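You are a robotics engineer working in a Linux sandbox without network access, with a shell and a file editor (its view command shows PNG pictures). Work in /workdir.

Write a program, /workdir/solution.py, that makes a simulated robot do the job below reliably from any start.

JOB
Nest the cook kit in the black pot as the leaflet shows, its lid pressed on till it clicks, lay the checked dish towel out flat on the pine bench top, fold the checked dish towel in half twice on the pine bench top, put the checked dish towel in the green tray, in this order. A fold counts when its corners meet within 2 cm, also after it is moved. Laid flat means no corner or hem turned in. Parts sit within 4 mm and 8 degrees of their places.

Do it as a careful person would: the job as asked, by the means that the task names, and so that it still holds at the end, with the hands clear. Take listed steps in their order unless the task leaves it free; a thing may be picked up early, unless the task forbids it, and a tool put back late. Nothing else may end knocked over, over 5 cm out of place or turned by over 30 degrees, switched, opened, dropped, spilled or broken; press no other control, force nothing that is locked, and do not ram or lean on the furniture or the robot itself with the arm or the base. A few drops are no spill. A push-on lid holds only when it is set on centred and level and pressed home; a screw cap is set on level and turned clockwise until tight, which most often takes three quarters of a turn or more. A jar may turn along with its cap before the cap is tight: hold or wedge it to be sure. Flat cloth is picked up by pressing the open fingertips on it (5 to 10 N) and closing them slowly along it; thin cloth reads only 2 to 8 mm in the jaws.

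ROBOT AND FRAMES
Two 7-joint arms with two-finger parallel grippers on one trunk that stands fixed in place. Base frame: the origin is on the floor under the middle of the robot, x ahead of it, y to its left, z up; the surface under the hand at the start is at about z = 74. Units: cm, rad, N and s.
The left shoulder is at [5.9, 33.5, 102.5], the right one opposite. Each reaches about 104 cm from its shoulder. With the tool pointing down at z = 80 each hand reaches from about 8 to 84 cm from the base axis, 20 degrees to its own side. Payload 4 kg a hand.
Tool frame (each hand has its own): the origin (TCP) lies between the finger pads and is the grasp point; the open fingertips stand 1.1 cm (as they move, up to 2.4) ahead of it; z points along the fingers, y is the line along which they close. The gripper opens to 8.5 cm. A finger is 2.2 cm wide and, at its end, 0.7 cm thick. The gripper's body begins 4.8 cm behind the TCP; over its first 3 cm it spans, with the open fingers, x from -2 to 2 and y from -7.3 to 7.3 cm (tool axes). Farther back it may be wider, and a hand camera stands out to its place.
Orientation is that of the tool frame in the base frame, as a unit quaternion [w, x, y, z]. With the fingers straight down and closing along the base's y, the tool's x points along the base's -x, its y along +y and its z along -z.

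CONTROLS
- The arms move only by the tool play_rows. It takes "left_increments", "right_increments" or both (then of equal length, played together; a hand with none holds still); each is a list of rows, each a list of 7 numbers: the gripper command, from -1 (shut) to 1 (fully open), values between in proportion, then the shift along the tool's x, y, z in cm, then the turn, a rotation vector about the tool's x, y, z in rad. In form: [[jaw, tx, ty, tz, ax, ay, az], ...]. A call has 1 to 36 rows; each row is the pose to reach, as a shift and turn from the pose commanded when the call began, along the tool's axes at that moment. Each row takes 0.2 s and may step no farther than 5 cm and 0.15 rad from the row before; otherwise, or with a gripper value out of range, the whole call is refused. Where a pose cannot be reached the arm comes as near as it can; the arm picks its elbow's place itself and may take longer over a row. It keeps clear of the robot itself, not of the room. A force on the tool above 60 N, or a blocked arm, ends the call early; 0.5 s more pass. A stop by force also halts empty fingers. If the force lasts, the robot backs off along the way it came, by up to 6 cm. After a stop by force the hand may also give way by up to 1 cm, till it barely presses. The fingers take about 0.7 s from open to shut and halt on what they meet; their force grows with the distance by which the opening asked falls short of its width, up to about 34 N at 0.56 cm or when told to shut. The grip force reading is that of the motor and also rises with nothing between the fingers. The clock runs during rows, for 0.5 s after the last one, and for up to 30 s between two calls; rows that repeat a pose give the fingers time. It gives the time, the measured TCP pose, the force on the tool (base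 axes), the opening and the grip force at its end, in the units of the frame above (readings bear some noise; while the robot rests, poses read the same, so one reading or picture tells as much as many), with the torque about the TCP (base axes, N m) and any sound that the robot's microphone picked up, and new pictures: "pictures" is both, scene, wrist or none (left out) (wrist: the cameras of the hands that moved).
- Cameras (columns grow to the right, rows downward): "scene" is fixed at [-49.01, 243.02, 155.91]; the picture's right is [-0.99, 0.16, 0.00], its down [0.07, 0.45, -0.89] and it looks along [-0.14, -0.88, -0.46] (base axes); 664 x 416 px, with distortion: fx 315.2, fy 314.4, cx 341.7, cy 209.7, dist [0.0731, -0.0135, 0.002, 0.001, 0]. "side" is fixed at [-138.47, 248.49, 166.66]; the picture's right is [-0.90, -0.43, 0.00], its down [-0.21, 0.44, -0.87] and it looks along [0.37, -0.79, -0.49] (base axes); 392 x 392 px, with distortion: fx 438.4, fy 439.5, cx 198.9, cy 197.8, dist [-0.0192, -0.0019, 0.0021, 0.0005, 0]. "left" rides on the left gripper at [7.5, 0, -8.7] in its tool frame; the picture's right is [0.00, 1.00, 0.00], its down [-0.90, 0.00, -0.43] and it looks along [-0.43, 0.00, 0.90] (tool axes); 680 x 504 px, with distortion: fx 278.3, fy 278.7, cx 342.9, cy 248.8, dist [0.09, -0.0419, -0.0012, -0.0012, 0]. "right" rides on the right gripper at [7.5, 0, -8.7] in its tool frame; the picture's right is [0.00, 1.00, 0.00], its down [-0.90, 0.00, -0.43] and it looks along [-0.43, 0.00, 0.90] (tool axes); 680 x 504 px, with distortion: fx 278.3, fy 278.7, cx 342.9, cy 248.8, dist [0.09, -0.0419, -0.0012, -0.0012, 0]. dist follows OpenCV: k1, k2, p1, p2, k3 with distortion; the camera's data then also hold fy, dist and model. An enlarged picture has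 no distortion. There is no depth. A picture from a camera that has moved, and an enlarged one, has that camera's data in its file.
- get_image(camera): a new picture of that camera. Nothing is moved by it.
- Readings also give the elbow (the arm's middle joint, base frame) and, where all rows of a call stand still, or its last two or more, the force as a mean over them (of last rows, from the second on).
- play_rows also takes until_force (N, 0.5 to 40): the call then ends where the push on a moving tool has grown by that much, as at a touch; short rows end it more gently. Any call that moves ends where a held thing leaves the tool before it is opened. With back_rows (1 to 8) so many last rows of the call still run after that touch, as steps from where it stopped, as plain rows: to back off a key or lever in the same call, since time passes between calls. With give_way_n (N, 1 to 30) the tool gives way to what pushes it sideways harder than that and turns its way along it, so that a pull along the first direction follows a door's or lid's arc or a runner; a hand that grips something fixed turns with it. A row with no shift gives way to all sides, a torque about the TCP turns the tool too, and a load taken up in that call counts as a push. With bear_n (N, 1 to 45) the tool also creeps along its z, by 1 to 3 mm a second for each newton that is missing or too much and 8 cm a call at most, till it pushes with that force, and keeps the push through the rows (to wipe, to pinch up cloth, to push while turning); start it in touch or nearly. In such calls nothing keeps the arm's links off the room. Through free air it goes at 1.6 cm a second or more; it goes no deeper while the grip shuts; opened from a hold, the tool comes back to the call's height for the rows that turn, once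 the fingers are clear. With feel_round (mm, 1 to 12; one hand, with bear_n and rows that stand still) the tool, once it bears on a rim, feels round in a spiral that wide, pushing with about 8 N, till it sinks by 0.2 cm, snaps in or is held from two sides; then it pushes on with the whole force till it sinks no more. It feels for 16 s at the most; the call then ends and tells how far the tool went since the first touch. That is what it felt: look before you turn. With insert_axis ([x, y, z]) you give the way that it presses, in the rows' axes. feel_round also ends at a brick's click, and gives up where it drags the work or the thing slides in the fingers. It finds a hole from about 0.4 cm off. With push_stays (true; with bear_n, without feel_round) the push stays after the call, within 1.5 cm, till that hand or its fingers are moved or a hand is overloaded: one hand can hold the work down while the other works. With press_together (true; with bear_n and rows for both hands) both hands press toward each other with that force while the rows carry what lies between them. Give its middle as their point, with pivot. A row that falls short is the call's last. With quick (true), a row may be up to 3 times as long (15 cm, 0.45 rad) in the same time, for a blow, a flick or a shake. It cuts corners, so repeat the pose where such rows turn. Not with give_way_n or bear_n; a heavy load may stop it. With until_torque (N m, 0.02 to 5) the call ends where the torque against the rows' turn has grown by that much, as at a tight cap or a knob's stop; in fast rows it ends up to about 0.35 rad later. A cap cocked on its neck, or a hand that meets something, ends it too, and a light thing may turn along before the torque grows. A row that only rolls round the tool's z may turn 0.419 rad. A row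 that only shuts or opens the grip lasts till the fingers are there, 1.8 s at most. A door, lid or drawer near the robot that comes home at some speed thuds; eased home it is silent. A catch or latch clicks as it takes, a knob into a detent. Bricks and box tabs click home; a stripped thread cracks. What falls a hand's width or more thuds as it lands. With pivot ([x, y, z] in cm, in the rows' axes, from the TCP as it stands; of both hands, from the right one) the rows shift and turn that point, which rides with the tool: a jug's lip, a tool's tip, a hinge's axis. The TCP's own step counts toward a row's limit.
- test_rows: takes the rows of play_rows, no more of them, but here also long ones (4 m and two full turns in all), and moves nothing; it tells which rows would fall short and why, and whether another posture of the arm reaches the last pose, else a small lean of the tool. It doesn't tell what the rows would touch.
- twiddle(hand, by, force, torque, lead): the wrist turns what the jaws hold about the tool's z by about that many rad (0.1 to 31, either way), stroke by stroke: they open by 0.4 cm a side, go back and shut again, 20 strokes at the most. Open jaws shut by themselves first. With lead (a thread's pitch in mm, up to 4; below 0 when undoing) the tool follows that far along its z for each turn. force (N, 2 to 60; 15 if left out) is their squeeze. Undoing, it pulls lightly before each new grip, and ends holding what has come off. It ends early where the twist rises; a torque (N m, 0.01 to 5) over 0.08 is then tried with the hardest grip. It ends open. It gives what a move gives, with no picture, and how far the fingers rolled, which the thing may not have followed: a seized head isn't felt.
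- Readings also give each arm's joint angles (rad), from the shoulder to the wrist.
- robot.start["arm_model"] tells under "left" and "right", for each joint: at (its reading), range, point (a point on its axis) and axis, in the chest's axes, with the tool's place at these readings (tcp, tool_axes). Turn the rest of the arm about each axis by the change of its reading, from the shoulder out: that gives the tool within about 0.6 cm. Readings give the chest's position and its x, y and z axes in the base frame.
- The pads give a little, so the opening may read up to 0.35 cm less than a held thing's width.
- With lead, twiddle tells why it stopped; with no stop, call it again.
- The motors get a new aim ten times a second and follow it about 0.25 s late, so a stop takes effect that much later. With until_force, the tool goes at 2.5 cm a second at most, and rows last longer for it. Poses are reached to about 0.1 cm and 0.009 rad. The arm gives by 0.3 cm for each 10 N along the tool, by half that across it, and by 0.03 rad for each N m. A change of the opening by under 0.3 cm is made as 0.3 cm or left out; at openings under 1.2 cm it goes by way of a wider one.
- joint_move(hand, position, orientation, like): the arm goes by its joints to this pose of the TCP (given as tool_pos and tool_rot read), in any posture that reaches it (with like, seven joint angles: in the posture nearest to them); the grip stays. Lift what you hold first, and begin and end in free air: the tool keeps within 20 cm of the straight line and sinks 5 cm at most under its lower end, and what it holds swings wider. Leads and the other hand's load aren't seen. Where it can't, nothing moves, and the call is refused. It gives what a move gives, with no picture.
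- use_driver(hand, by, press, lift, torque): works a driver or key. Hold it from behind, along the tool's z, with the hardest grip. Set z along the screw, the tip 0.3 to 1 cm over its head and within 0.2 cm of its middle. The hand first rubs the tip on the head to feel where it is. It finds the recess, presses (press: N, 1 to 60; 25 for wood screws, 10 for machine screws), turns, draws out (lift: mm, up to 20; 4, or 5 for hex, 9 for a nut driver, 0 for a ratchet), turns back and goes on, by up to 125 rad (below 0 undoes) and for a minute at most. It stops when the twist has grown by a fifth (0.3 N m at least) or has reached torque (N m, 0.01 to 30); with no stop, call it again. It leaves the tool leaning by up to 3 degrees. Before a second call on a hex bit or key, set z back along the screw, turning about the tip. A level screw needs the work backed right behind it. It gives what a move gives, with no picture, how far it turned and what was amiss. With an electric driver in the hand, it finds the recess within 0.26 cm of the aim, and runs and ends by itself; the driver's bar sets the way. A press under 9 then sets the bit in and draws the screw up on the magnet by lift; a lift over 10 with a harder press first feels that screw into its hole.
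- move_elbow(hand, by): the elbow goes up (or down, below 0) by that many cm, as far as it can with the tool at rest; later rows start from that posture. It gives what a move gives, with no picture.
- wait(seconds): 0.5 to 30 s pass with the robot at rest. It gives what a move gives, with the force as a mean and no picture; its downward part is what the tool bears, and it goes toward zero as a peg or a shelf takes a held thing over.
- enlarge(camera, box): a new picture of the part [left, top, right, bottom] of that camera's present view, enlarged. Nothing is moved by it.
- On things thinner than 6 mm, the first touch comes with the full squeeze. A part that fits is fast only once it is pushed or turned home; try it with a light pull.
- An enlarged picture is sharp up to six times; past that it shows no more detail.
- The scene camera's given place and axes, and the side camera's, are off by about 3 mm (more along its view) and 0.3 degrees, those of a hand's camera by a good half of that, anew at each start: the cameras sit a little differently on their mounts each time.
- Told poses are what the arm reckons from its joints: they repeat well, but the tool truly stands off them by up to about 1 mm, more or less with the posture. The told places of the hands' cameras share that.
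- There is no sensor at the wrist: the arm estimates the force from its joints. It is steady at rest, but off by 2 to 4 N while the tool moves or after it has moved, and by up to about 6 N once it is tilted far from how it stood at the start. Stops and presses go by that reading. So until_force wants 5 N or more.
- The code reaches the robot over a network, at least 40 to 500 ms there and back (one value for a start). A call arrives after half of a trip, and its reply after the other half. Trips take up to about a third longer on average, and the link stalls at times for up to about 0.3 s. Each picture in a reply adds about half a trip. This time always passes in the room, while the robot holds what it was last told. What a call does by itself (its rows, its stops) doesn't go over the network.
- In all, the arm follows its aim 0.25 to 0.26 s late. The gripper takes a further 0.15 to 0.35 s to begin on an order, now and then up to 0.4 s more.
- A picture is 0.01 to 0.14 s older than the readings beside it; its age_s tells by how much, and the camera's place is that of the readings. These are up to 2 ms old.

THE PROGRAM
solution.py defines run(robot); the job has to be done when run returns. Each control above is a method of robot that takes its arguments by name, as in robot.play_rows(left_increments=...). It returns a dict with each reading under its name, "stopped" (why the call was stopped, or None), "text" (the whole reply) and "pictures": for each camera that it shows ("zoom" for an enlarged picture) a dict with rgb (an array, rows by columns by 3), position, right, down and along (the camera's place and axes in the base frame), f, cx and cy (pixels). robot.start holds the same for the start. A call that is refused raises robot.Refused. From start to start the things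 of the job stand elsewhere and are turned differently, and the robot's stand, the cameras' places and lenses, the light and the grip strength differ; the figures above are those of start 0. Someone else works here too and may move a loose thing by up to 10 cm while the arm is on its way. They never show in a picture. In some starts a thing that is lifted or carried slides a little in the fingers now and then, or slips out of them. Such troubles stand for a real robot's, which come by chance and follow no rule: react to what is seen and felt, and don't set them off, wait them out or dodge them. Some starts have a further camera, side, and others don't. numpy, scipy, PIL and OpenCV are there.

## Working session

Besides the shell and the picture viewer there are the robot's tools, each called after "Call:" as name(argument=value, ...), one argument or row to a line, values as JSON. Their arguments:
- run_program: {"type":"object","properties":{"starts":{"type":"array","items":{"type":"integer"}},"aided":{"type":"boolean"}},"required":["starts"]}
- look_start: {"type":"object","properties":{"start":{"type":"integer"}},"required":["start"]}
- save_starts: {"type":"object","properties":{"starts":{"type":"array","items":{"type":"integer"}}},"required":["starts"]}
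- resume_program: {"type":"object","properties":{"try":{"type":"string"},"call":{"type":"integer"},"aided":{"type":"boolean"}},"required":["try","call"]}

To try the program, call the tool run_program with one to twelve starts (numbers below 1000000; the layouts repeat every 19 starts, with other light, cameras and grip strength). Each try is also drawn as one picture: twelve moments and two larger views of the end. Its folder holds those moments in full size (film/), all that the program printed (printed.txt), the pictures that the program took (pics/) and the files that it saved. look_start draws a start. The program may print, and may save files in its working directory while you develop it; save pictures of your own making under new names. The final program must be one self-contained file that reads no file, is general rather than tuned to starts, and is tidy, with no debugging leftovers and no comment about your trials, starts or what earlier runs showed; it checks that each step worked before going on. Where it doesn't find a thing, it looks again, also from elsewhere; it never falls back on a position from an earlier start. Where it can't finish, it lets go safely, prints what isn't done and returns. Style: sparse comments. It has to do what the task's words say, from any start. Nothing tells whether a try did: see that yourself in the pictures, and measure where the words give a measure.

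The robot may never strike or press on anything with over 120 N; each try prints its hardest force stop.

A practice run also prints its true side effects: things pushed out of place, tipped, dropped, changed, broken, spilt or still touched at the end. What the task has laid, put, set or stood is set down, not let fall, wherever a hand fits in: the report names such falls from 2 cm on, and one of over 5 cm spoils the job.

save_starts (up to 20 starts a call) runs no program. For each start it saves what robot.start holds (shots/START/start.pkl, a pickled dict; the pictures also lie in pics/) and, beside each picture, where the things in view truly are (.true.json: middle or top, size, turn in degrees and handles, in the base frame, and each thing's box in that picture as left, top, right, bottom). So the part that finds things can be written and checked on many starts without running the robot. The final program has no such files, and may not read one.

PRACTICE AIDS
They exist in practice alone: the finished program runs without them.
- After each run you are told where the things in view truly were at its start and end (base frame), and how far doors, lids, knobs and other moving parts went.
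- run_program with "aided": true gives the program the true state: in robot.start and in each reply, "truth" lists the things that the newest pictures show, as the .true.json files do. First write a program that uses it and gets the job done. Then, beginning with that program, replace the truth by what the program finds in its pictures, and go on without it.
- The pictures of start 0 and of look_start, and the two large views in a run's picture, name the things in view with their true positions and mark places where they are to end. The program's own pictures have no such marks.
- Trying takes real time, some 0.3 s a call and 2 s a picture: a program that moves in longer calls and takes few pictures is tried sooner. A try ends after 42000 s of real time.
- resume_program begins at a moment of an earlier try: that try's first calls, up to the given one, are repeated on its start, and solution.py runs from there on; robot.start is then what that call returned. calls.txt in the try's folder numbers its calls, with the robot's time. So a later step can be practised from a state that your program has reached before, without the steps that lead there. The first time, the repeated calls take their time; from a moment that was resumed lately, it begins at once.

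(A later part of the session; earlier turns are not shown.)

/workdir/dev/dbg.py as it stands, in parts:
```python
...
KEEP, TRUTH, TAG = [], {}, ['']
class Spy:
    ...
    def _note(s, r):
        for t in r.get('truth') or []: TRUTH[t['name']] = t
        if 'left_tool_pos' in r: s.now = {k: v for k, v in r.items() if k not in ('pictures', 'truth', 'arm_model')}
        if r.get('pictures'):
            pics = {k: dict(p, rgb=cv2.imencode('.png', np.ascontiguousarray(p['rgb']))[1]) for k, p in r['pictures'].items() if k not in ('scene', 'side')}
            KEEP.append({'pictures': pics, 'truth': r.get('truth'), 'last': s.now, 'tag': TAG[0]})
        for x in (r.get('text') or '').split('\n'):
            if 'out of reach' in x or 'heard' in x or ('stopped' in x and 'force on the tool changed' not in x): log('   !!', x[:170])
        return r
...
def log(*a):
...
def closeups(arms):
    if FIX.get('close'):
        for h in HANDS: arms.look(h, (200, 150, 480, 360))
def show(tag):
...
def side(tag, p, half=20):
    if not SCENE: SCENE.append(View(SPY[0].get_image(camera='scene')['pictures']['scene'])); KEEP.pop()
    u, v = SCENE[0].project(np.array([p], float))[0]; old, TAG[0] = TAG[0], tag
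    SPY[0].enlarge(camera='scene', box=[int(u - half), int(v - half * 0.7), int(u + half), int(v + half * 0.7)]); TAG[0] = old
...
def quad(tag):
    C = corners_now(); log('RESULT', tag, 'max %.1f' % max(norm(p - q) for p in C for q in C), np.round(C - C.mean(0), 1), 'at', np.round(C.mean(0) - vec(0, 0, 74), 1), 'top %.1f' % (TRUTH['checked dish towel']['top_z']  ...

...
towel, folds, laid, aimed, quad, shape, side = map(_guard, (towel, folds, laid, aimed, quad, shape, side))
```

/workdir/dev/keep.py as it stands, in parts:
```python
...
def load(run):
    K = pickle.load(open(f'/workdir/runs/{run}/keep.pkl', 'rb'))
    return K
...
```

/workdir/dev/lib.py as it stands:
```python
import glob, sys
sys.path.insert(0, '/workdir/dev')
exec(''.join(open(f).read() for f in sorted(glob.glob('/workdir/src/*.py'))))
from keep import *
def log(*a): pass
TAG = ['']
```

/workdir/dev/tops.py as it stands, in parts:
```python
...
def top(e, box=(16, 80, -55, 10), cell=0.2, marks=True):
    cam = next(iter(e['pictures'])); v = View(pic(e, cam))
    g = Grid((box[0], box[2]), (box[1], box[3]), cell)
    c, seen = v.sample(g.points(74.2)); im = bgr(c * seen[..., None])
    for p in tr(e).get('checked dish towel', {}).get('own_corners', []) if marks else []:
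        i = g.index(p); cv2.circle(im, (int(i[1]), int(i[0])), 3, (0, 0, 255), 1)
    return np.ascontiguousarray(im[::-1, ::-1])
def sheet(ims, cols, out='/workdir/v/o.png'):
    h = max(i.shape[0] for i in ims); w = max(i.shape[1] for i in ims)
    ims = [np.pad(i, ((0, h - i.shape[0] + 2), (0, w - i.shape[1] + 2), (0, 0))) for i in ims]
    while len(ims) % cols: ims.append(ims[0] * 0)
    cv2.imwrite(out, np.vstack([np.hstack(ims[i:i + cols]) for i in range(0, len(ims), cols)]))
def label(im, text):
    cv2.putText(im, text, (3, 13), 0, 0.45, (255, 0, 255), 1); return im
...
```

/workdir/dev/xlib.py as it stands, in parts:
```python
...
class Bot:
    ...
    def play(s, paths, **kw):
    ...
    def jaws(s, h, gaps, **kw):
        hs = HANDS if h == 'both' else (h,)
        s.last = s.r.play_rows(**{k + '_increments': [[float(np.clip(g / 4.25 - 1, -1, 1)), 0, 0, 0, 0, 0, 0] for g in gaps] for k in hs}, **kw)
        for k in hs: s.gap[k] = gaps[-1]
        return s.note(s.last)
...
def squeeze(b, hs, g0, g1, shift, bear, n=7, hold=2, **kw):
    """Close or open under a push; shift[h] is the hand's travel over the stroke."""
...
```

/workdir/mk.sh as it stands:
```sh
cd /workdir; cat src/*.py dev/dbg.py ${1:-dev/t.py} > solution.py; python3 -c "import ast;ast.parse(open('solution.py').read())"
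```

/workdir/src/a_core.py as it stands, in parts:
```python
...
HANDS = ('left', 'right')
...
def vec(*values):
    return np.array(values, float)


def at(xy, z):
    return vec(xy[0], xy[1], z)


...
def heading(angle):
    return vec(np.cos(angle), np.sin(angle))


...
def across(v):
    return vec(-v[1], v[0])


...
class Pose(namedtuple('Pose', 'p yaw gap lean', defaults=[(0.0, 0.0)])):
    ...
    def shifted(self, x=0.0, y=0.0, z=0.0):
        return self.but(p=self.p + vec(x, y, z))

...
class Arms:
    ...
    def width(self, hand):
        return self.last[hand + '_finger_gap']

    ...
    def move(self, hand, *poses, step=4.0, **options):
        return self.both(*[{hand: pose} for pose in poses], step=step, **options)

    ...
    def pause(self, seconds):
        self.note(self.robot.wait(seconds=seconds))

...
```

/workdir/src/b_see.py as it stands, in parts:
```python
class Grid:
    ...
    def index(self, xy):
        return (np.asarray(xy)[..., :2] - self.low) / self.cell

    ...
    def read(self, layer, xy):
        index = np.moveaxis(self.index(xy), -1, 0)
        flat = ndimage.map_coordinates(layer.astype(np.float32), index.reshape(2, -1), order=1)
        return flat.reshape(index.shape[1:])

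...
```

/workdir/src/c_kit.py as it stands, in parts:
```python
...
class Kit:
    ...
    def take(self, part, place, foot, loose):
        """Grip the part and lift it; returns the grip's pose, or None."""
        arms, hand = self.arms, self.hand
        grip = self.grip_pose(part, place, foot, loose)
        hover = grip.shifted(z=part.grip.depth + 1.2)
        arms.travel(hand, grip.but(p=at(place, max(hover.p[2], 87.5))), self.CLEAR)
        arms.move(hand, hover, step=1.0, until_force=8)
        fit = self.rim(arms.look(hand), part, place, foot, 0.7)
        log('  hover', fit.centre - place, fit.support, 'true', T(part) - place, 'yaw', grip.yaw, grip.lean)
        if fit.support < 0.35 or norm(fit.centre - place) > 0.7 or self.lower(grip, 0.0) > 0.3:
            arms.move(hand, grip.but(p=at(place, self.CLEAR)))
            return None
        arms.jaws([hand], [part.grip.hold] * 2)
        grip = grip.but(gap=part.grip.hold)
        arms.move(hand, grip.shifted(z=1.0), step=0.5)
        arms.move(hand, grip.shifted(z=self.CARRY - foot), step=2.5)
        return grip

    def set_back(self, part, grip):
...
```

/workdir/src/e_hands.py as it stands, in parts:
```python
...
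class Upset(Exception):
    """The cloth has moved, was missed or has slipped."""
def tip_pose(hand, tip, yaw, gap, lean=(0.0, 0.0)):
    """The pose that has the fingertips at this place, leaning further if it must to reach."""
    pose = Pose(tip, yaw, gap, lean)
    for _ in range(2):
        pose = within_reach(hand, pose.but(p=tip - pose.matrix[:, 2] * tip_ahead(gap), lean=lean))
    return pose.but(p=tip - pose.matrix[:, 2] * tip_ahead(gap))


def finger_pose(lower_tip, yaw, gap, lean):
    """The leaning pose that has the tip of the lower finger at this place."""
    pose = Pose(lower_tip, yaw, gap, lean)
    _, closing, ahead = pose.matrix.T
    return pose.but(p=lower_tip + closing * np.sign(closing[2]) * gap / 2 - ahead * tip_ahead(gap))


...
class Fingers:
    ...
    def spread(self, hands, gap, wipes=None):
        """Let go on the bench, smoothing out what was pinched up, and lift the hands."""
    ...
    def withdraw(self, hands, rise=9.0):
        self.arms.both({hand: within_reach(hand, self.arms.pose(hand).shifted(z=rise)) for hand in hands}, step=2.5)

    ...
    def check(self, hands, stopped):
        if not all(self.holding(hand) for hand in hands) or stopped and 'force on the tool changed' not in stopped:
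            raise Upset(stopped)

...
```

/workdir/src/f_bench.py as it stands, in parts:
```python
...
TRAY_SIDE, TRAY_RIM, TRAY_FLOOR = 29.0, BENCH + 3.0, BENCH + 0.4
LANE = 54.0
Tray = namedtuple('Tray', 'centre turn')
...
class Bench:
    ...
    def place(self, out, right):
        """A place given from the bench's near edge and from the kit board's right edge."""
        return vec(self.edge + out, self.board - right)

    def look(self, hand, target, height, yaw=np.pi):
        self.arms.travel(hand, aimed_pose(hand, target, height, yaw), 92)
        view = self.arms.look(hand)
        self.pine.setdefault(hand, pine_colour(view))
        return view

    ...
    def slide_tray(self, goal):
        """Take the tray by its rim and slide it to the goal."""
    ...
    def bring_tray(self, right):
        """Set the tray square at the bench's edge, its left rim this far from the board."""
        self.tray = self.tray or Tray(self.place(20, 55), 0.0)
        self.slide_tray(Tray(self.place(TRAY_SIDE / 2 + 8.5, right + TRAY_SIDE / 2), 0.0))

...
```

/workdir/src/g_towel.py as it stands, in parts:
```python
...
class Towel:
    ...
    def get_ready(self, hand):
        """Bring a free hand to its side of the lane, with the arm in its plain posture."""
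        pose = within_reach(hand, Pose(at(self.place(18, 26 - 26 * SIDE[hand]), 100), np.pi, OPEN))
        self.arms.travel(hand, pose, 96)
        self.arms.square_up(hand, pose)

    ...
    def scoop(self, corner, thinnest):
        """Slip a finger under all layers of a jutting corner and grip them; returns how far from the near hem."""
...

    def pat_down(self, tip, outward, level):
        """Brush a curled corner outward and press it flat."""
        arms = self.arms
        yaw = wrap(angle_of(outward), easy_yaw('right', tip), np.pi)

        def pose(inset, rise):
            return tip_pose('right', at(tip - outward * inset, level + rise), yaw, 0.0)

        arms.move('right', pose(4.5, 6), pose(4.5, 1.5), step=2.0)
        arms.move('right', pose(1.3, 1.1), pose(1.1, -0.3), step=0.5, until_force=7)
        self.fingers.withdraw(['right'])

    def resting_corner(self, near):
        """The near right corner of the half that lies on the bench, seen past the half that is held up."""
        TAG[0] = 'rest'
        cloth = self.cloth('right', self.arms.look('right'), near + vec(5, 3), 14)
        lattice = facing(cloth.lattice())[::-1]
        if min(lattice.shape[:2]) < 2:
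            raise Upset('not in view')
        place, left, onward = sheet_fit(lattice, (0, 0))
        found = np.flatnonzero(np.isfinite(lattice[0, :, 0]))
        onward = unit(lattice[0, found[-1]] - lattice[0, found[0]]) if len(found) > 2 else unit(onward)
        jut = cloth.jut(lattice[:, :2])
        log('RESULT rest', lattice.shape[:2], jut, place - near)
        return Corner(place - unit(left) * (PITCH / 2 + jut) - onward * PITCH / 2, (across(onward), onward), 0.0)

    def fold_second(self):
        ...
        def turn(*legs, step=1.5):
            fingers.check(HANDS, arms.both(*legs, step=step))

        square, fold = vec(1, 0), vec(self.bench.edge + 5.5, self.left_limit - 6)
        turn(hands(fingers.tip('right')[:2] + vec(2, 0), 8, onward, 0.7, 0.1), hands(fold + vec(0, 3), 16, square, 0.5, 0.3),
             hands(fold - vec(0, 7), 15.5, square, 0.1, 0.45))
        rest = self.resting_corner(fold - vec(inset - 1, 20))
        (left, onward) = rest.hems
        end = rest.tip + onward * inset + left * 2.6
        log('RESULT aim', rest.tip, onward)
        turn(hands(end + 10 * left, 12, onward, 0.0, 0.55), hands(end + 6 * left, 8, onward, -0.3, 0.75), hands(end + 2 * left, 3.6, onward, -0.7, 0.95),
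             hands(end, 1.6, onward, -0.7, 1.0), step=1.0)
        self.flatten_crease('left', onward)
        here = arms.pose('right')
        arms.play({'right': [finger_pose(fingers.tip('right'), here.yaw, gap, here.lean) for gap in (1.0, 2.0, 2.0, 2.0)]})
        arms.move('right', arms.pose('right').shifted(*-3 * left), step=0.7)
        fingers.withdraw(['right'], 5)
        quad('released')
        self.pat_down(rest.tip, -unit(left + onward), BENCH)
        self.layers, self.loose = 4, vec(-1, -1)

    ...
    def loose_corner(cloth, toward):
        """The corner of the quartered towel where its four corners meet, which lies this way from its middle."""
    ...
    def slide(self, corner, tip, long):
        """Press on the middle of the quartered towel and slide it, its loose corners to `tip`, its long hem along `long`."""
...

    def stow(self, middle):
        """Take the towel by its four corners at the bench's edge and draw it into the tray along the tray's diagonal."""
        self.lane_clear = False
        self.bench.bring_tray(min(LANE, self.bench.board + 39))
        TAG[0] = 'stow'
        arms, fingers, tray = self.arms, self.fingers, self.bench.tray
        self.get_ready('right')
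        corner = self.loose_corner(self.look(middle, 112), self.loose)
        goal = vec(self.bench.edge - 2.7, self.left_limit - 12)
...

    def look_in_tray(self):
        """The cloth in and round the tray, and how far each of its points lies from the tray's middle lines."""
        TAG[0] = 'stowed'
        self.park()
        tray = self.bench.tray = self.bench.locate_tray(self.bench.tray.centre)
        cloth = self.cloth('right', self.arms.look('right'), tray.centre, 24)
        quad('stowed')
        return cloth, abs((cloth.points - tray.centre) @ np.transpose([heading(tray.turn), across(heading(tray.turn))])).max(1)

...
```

```bash
cd /workdir; python3 - <<'EOF'
def sub(path, old, new):
    s = open(path).read(); assert s.count(old) == 1, (path, old, s.count(old))
    open(path, 'w').write(s.replace(old, new))
g = 'src/g_towel.py'
sub('src/c_kit.py', """        arms.jaws([hand], [part.grip.hold] * 2)
        grip = grip""", """        arms.jaws([hand], [part.grip.hold] * 2)
        for _ in range(2):
            if part.grip.hold < part.grip.entry and arms.squeeze(hand) < 12:
                log('RESULT weak grip', arms.width(hand), arms.squeeze(hand))
                arms.jaws([hand], [part.grip.entry, part.grip.hold, part.grip.hold])
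        grip = grip""")
sub(g, "end = rest.tip + onward * inset + left * 2.6", "end = rest.tip + onward * inset + left * 3.1")
s = open(g).read()
i, j = s.index("    def stow(self, middle):"), s.index("    def look_in_tray(self):")
s = s[:i] + '''    def bring_to_edge(self, middle):
        """Turn the quartered towel until its loose corner juts over the bench's edge on the left; returns that corner."""
        corner = self.loose_corner(self.look(middle, 112), self.loose)
        goal = vec(self.bench.edge - 2.7, self.left_limit - 12)
        for _ in range(3):
            self.slide(corner, goal, heading(self.SKEW / 2 - np.pi / 2))
            self.loose = vec(-1, 1)
            corner = self.loose_corner(self.look(goal + vec(10, -9), 108), self.loose)
            quad('slid')
            log('  tip', corner.tip, goal, corner.hems[1])
            if abs(corner.tip[0] - goal[0]) < 0.6:
                return corner
        raise Upset('not at the edge')

    def lay_in_tray(self):
        """Hang the towel by its loose corner and draw it along the tray's diagonal, to lie as it lay before."""
        arms, fingers, tray = self.arms, self.fingers, self.bench.tray
        way, tip = heading(0.75 * np.pi), fingers.tip('right')[:2]

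        def pose(place, rise, lean, yaw=1.25 * np.pi):
            return tip_pose('right', at(place, TRAY_FLOOR + rise), yaw, 0.0, lean)

        # With this lean the towel's diagonal hangs straight down, and its wings stay spread.
        hanging = 0.62 * across(way) - 0.2 * way
        lifting = (pose(tip - 2 * way, 9, vec(-0.2, -0.75), np.pi + 0.4), pose(tip - 8 * way, 19, hanging),
                   pose(tip - 12 * way, 32, hanging), pose(tray.centre - 21 * way, 32, hanging))
        fingers.check(['right'], arms.move('right', *lifting, step=2.5))
        arms.pause(0.8)
        side('hang', at(fingers.tip('right'), 90), 26)
        stations = ((-21, 28.5, hanging), (-9, 25, hanging), (6, 10, hanging - 0.15 * way),
                    (11.5, 4.0, (-0.1, -0.75), np.pi + 0.35), (12.5, 2.2, (0.07, -0.75), np.pi + 0.1))
        fingers.check(['right'], arms.move('right', *[pose(tray.centre + ahead * way, *rest) for ahead, *rest in stations], step=1.5))
        quad('laid')
        closeups(arms)
        self.slip_out(vec(0, 2.2, 1.2))

    def stow(self, middle):
        """Take the towel by its four corners at the bench's edge and lay it in the tray."""
        self.lane_clear = False
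        self.bench.bring_tray(min(LANE, self.bench.board + 39))
        TAG[0] = 'stow'
        self.get_ready('right')
        corner = self.bring_to_edge(middle)
        self.scoop(corner._replace(hems=corner.hems[::-1]), 0.37)
        quad('gripped')
        self.lay_in_tray()

''' + s[j:]
open(g, 'w').write(s)
sub(g, """        here = arms.pose('right')
        arms.play({'right': [finger_pose(fingers.tip('right'), here.yaw, gap, here.lean) for gap in (1.0, 2.0, 2.0, 2.0)]})
        arms.move('right', arms.pose('right').shifted(*-3 * left), step=0.7)
        fingers.withdraw(['right'], 5)
""", """        self.slip_out(-3 * left)
""")
sub(g, '''    def pat_down(self, tip, outward, level):''', '''    def slip_out(self, shift):
        """Let go of a scooped corner and draw the lower finger out from under it."""
        arms = self.arms
        here = arms.pose('right')
        arms.play({'right': [finger_pose(self.fingers.tip('right'), here.yaw, gap, here.lean) for gap in (1.0, 2.0, 2.0, 2.0)]})
        arms.move('right', arms.pose('right').shifted(*shift), step=0.7)
        self.fingers.withdraw(['right'], 5)

    def pat_down(self, tip, outward, level):''')
sub('src/f_bench.py', """        self.slide_tray(Tray(self.place(TRAY_SIDE / 2 + 8.5, right + TRAY_SIDE / 2), 0.0))""", """        self.slide_tray(Tray(vec(max(45.0, self.edge + 15), self.board - right - TRAY_SIDE / 2), 0.0))""")
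sub('src/f_bench.py', "Set the tray square at the bench's edge, its left rim", "Set the tray square and in easy reach, its left rim")
sub('dev/dbg.py', "cv2.imencode('.png', np.ascontiguousarray(p['rgb']))", "cv2.imencode('.jpg', np.ascontiguousarray(p['rgb']), [cv2.IMWRITE_JPEG_QUALITY, 96, cv2.IMWRITE_JPEG_SAMPLING_FACTOR, cv2.IMWRITE_JPEG_SAMPLING_FACTOR_444])")
sub('dev/dbg.py', "for h in HANDS: arms.look(h, (200, 150, 480, 360))", "arms.look('right')")
EOF
grep -h -E "mounts|bench " runs/111_start141/log.txt | head -2; grep -h "  tray" runs/111_start141/log.txt | sed -n 3,5p; cat dev/keep.py | head -20; python3 -c "
import cv2; print(cv2.IMWRITE_JPEG_SAMPLING_FACTOR_444)"
```

```text
[128 199s p33] bench 21.75 16.85 1.07 0.31 pot says [21.98, 17.05]
[262 513s p49] mounts [0.09, -0.05, 0.0] [-0.19, -0.01, -0.0]
[307 609s p56]   tray [44.2, -52.0] [28.4, 29.2] 0.00 true [44.1, -51.7, 74.4] -90.00
[341 675s p60]   tray [44.3, -51.9] [28.6, 29.0] 0.00 true [44.1, -51.7, 74.4] -90.00
[353 688s p63]   tray [44.2, -51.9] [28.4, 29.0] 0.00 true [44.1, -51.7, 74.4] -90.00
import pickle, cv2, numpy as np, sys
sys.path.insert(0, '/workdir/dev')
from mont import mont
def load(run):
    K = pickle.load(open(f'/workdir/runs/{run}/keep.pkl', 'rb'))
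    return K
def pic(e, cam=None):
    p = e['pictures'][cam or next(iter(e['pictures']))]
    return dict(p, rgb=cv2.imdecode(p['rgb'], 1)) if p['rgb'].ndim < 3 else p
def tr(e):
    return {t['name']: t for t in e['truth'] or []}
def bgr(p, text=None):
    im = np.ascontiguousarray(np.clip(p['rgb'] if isinstance(p, dict) else p, 0, 255).astype(np.uint8)[..., ::-1])
    if text: cv2.putText(im, text, (4, 18), 0, 0.6, (255, 0, 255), 2)
    return im
def show(ims, cols=4, w=480):
    mont(ims, '/workdir/v/o.png', cols, w)
1118481
```

```bash
cd /workdir; for s in 136 140 145 146 147; do grep -E "pinched|not in view|span|UPSET not" runs/111_start$s/log.txt | sed -n '/UPSET not/,$p' | sed 's/^\[[^]]*\] *//; s/pinched //; s/UPSET //' | head -22 | tr '\n' ';'; echo; done; cat dev/states.py; python3 - <<'EOF'
exec(open('/workdir/dev/tops.py').read().split("if __name__")[0])
ims=[]
for n,E,B in ((137,27,2),(138,22,7),(139,22,2)):
    K=load('111_start%d'%n)
    for i,e in enumerate(K):
        if e['tag']=='state' and e['pictures'] and 'right' in e['pictures'] and e['pictures']['right']['position'][2]>120:
            ims.append(label(top(e,(E-4,E+52,B-56,B),0.19),f'{n} {i} t{e["last"]["time"]:.0f}'))
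sheet(ims,6)
EOF
```

```text
not quartered;l 0.38/42;not in view;l 0.49/9;l 0.35/42;not in view;l 0.49/42;not in view;l 0.59/32;not in view;l 0.38/42;r 0.38/4;r 0.28/33;span 33.97;l 0.35/15;l 0.32/42;span 49.74;l 0.00/34;l 0.00/34;l 0.21/42;l 0.24/31 r 0.00/3;r 0.17/42;
not in the tray;r 0.28/11;r 0.25/32;l 0.99/32;l 0.68/18;l 0.68/20;l 0.59/31;not in view;l 0.96/31;l 0.71/24;l 0.59/32;not in view;l 0.31/8;l 0.25/32;r 0.25/32;span 49.65;l 0.28/13;l 0.25/32;r 0.25/32;span 49.79;l 0.00/2;l 0.25/4;
not quartered;l 0.76/5;l 0.45/15;l 0.53/5;l 0.39/18;not in view;l 1.12/22;l 0.73/15;l 0.64/23;l 0.73/14;not in view;l 0.59/6;l 0.45/23;not in view;l 0.76/21;l 0.76/10;l 0.67/19;l 0.67/13;not in view;l 0.81/18;l 0.36/24;not in view;
not in view;l 0.55/28;not in view;l 0.88/37;l 0.72/27;l 0.65/26;l 0.60/28;not in view;l 0.72/25;l 0.68/24;l 0.68/24;l 0.68/19;not in view;l 0.68/25;l 0.55/29;not in view;l 0.33/38;not in view;l 0.72/21;l 0.35/38;r 0.40/38;span 35.11;
not in the tray;r 0.65/13;r 0.47/34;l 0.40/11;l 0.32/27;not in view;l 0.76/16;l 0.68/23;l 0.68/24;l 0.68/23;not in view;l 0.29/10;l 0.25/34;r 0.61/8;r 0.47/34;span 39.39;l 0.25/34;span 45.32;l 0.32/11;l 0.29/32;l 0.04/0;l 0.15/34;
"""states.py RUN starts lo hi"""
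exec(open('/workdir/dev/tops.py').read().split("if __name__")[0])
A=sys.argv; ims=[]
for n in A[2].split(','):
    K=load(A[1]+'_start'+n)
    for i,e in enumerate(K):
        if e['tag']=='state' and 'right' in e['pictures'] and e['pictures']['right']['position'][2]>120:
            t=tr(e).get('checked dish towel')
            if t and float(A[3])<=t['lies_open']<=float(A[4]):
                c=np.array(t['centre'][:2]); ims.append(label(top(e,(c[0]-27,c[0]+27,c[1]-27,c[1]+27),0.24),f"{n}:{i} {t['lies_open']}"))
sheet(ims[:30],6)
```

View /workdir/v/o.png

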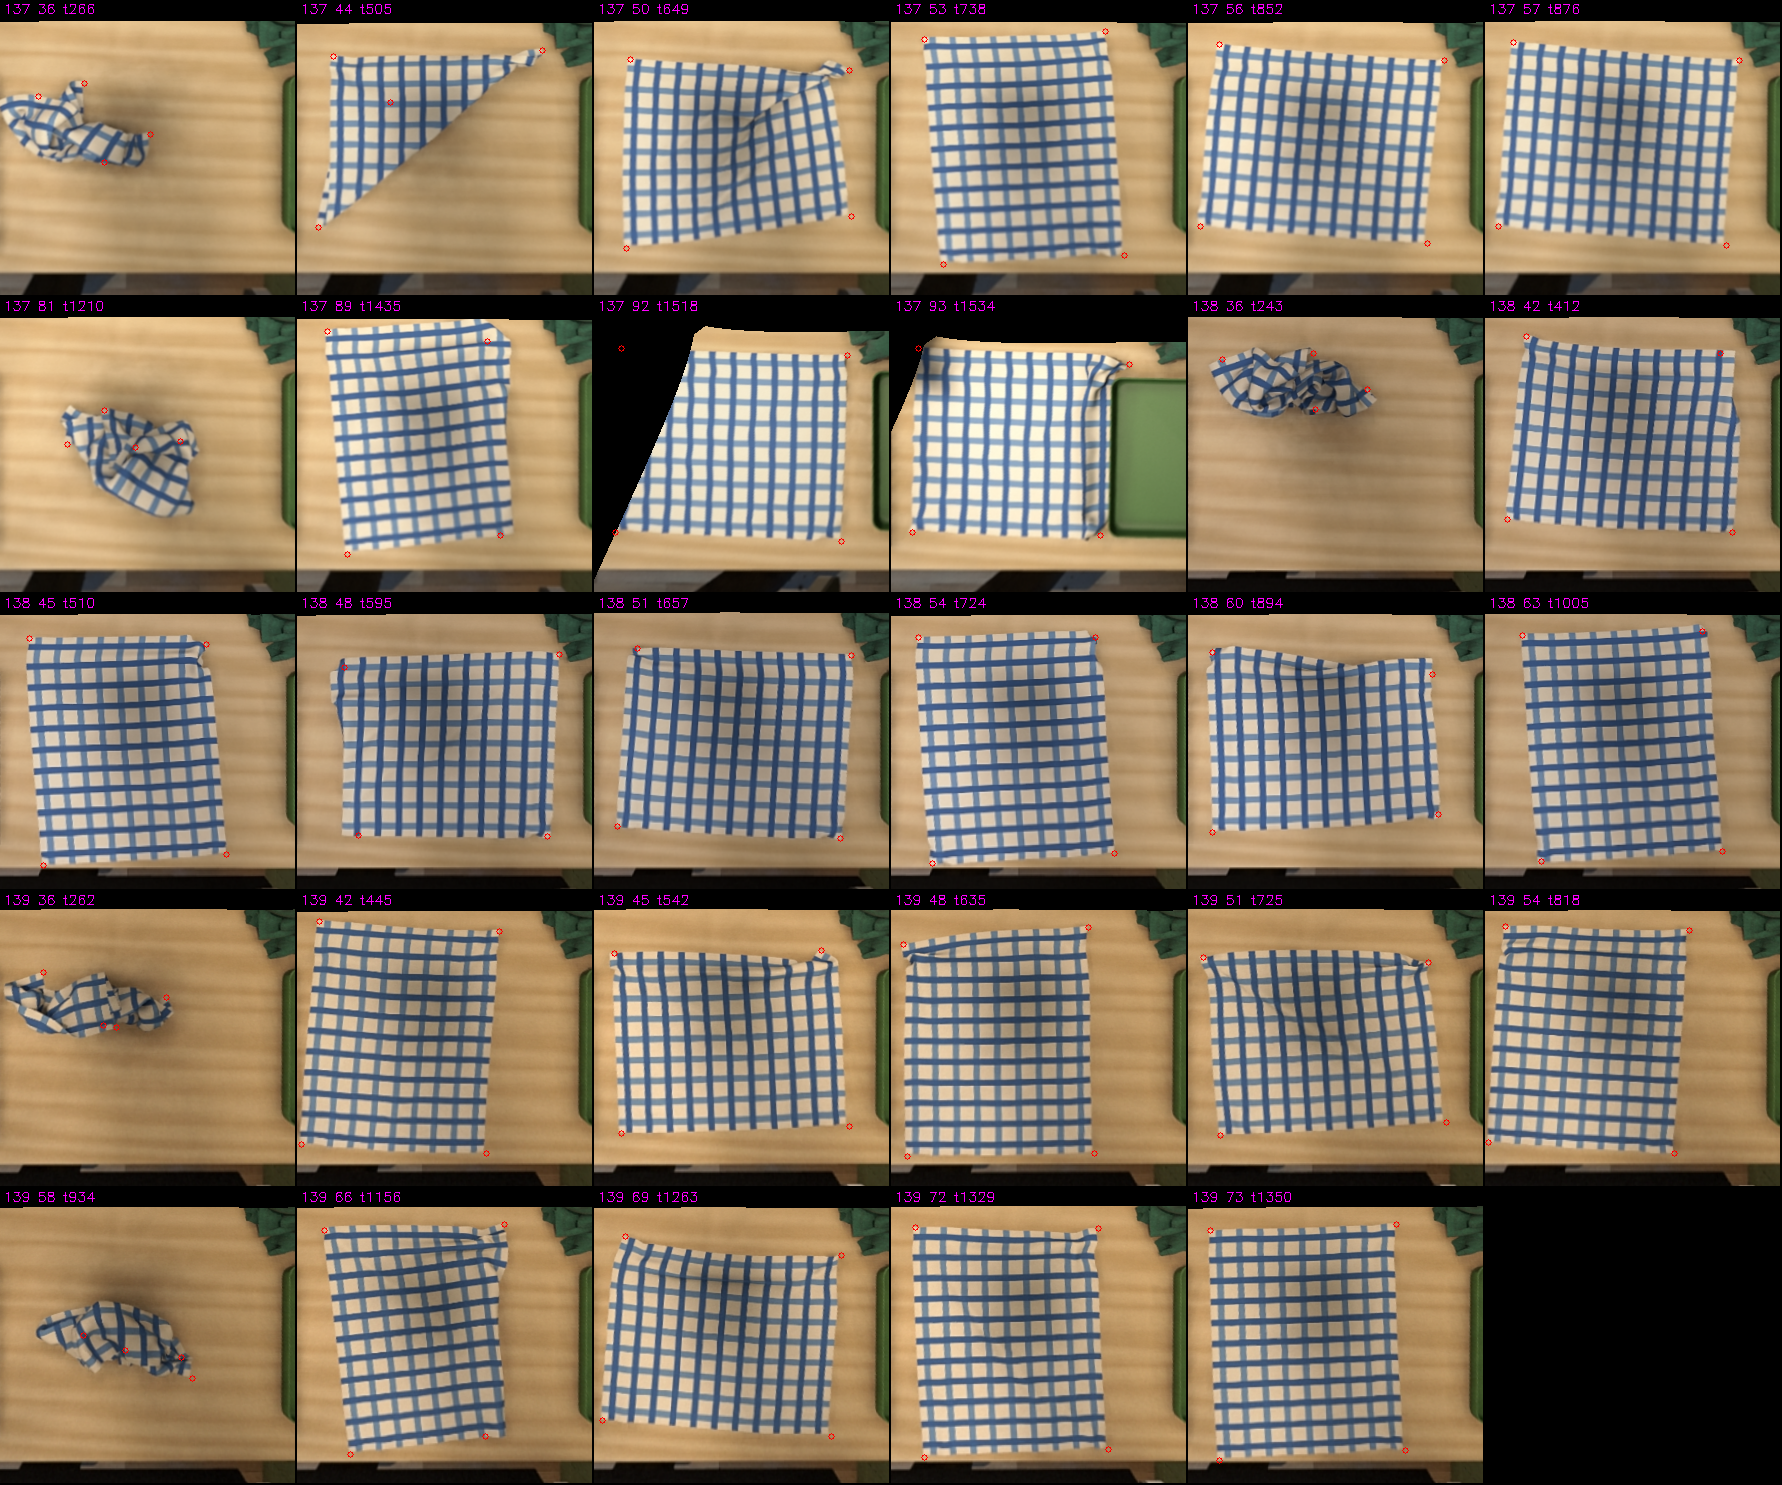

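```bash
cd /workdir && ls && ls src dev && wc -l src/*.py && cat mk.sh && cat dev/t.py && cat dev/t_v6.py
```

```text
all_truth.txt
dev
mk.sh
pics
runs
shots
solution.py
src
start0
v
dev:
a_core_old.py
base0.py
bench.pkl
brief.sh
circ.py
circ2.py
crop.py
dbg.py
f2.py
fan.py
keep.py
kitdata.py
lg.sh
lib.py
mock.py
mont.py
pick.py
pics.py
raw.py
res.py
see.py
shear.py
src_072
src_104
src_109
src_111
states.py
strip.py
sub.py
t.py
t_c1.py
t_c2.py
t_c3.py
t_c4.py
t_c5.py
t_c6.py
t_c7.py
t_c8.py
t_e1.py
t_e2.py
t_e3.py
t_e4.py
t_e5.py
t_f2.py
t_f3.py
t_k1.py
t_kit.py
t_p1.py
t_p2.py
t_p3.py
t_p4.py
t_p5.py
t_p6.py
t_p7.py
t_p8.py
t_pinch.py
t_s1.py
t_s2.py
t_s3.py
t_s4.py
t_s5.py
t_s6.py
t_v1.py
t_v2.py
t_v3.py
t_v4.py
t_v5.py
t_v6.py
t_w1.py
t_w2.py
t_x1.py
t_y1.py
t_z1.py
tagpics.py
tagsheet.py
tipsel.py
tops.py
truth.py
xlib.py
zooms.py

src:
a_core.py
b_see.py
c_kit.py
d_cloth.py
e_hands.py
f_bench.py
g_towel.py
h_run.py
  305 src/a_core.py
  125 src/b_see.py
  358 src/c_kit.py
  194 src/d_cloth.py
  146 src/e_hands.py
  114 src/f_bench.py
  612 src/g_towel.py
   26 src/h_run.py
 1880 total
cd /workdir; cat src/*.py dev/dbg.py ${1:-dev/t.py} > solution.py; python3 -c "import ast;ast.parse(open('solution.py').read())"

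Towel.PATIENCE = 1500
run = spied(run)

def body(robot):
    a, b, t = setup(robot, 21.75, 11.64)
    a.mount.update(left=vec(0.07,0.16,-0.22), right=vec(-0.14,-0.16,0))
    b.tray = Tray(vec(44.7, -53.7), 0.0); b.pine['left'] = None
    t.layers, t.loose, t.lane_clear = 4, vec(-1, -1), True
    try:
        t.put_away(); log('RESULT put away')
    except Upset as u:
        log('UPSET', u); t.put_down()
    t.layers = 1
    t.clear_lane(); TAG[0] = 'end'; t.look()
run = spied(body)
```

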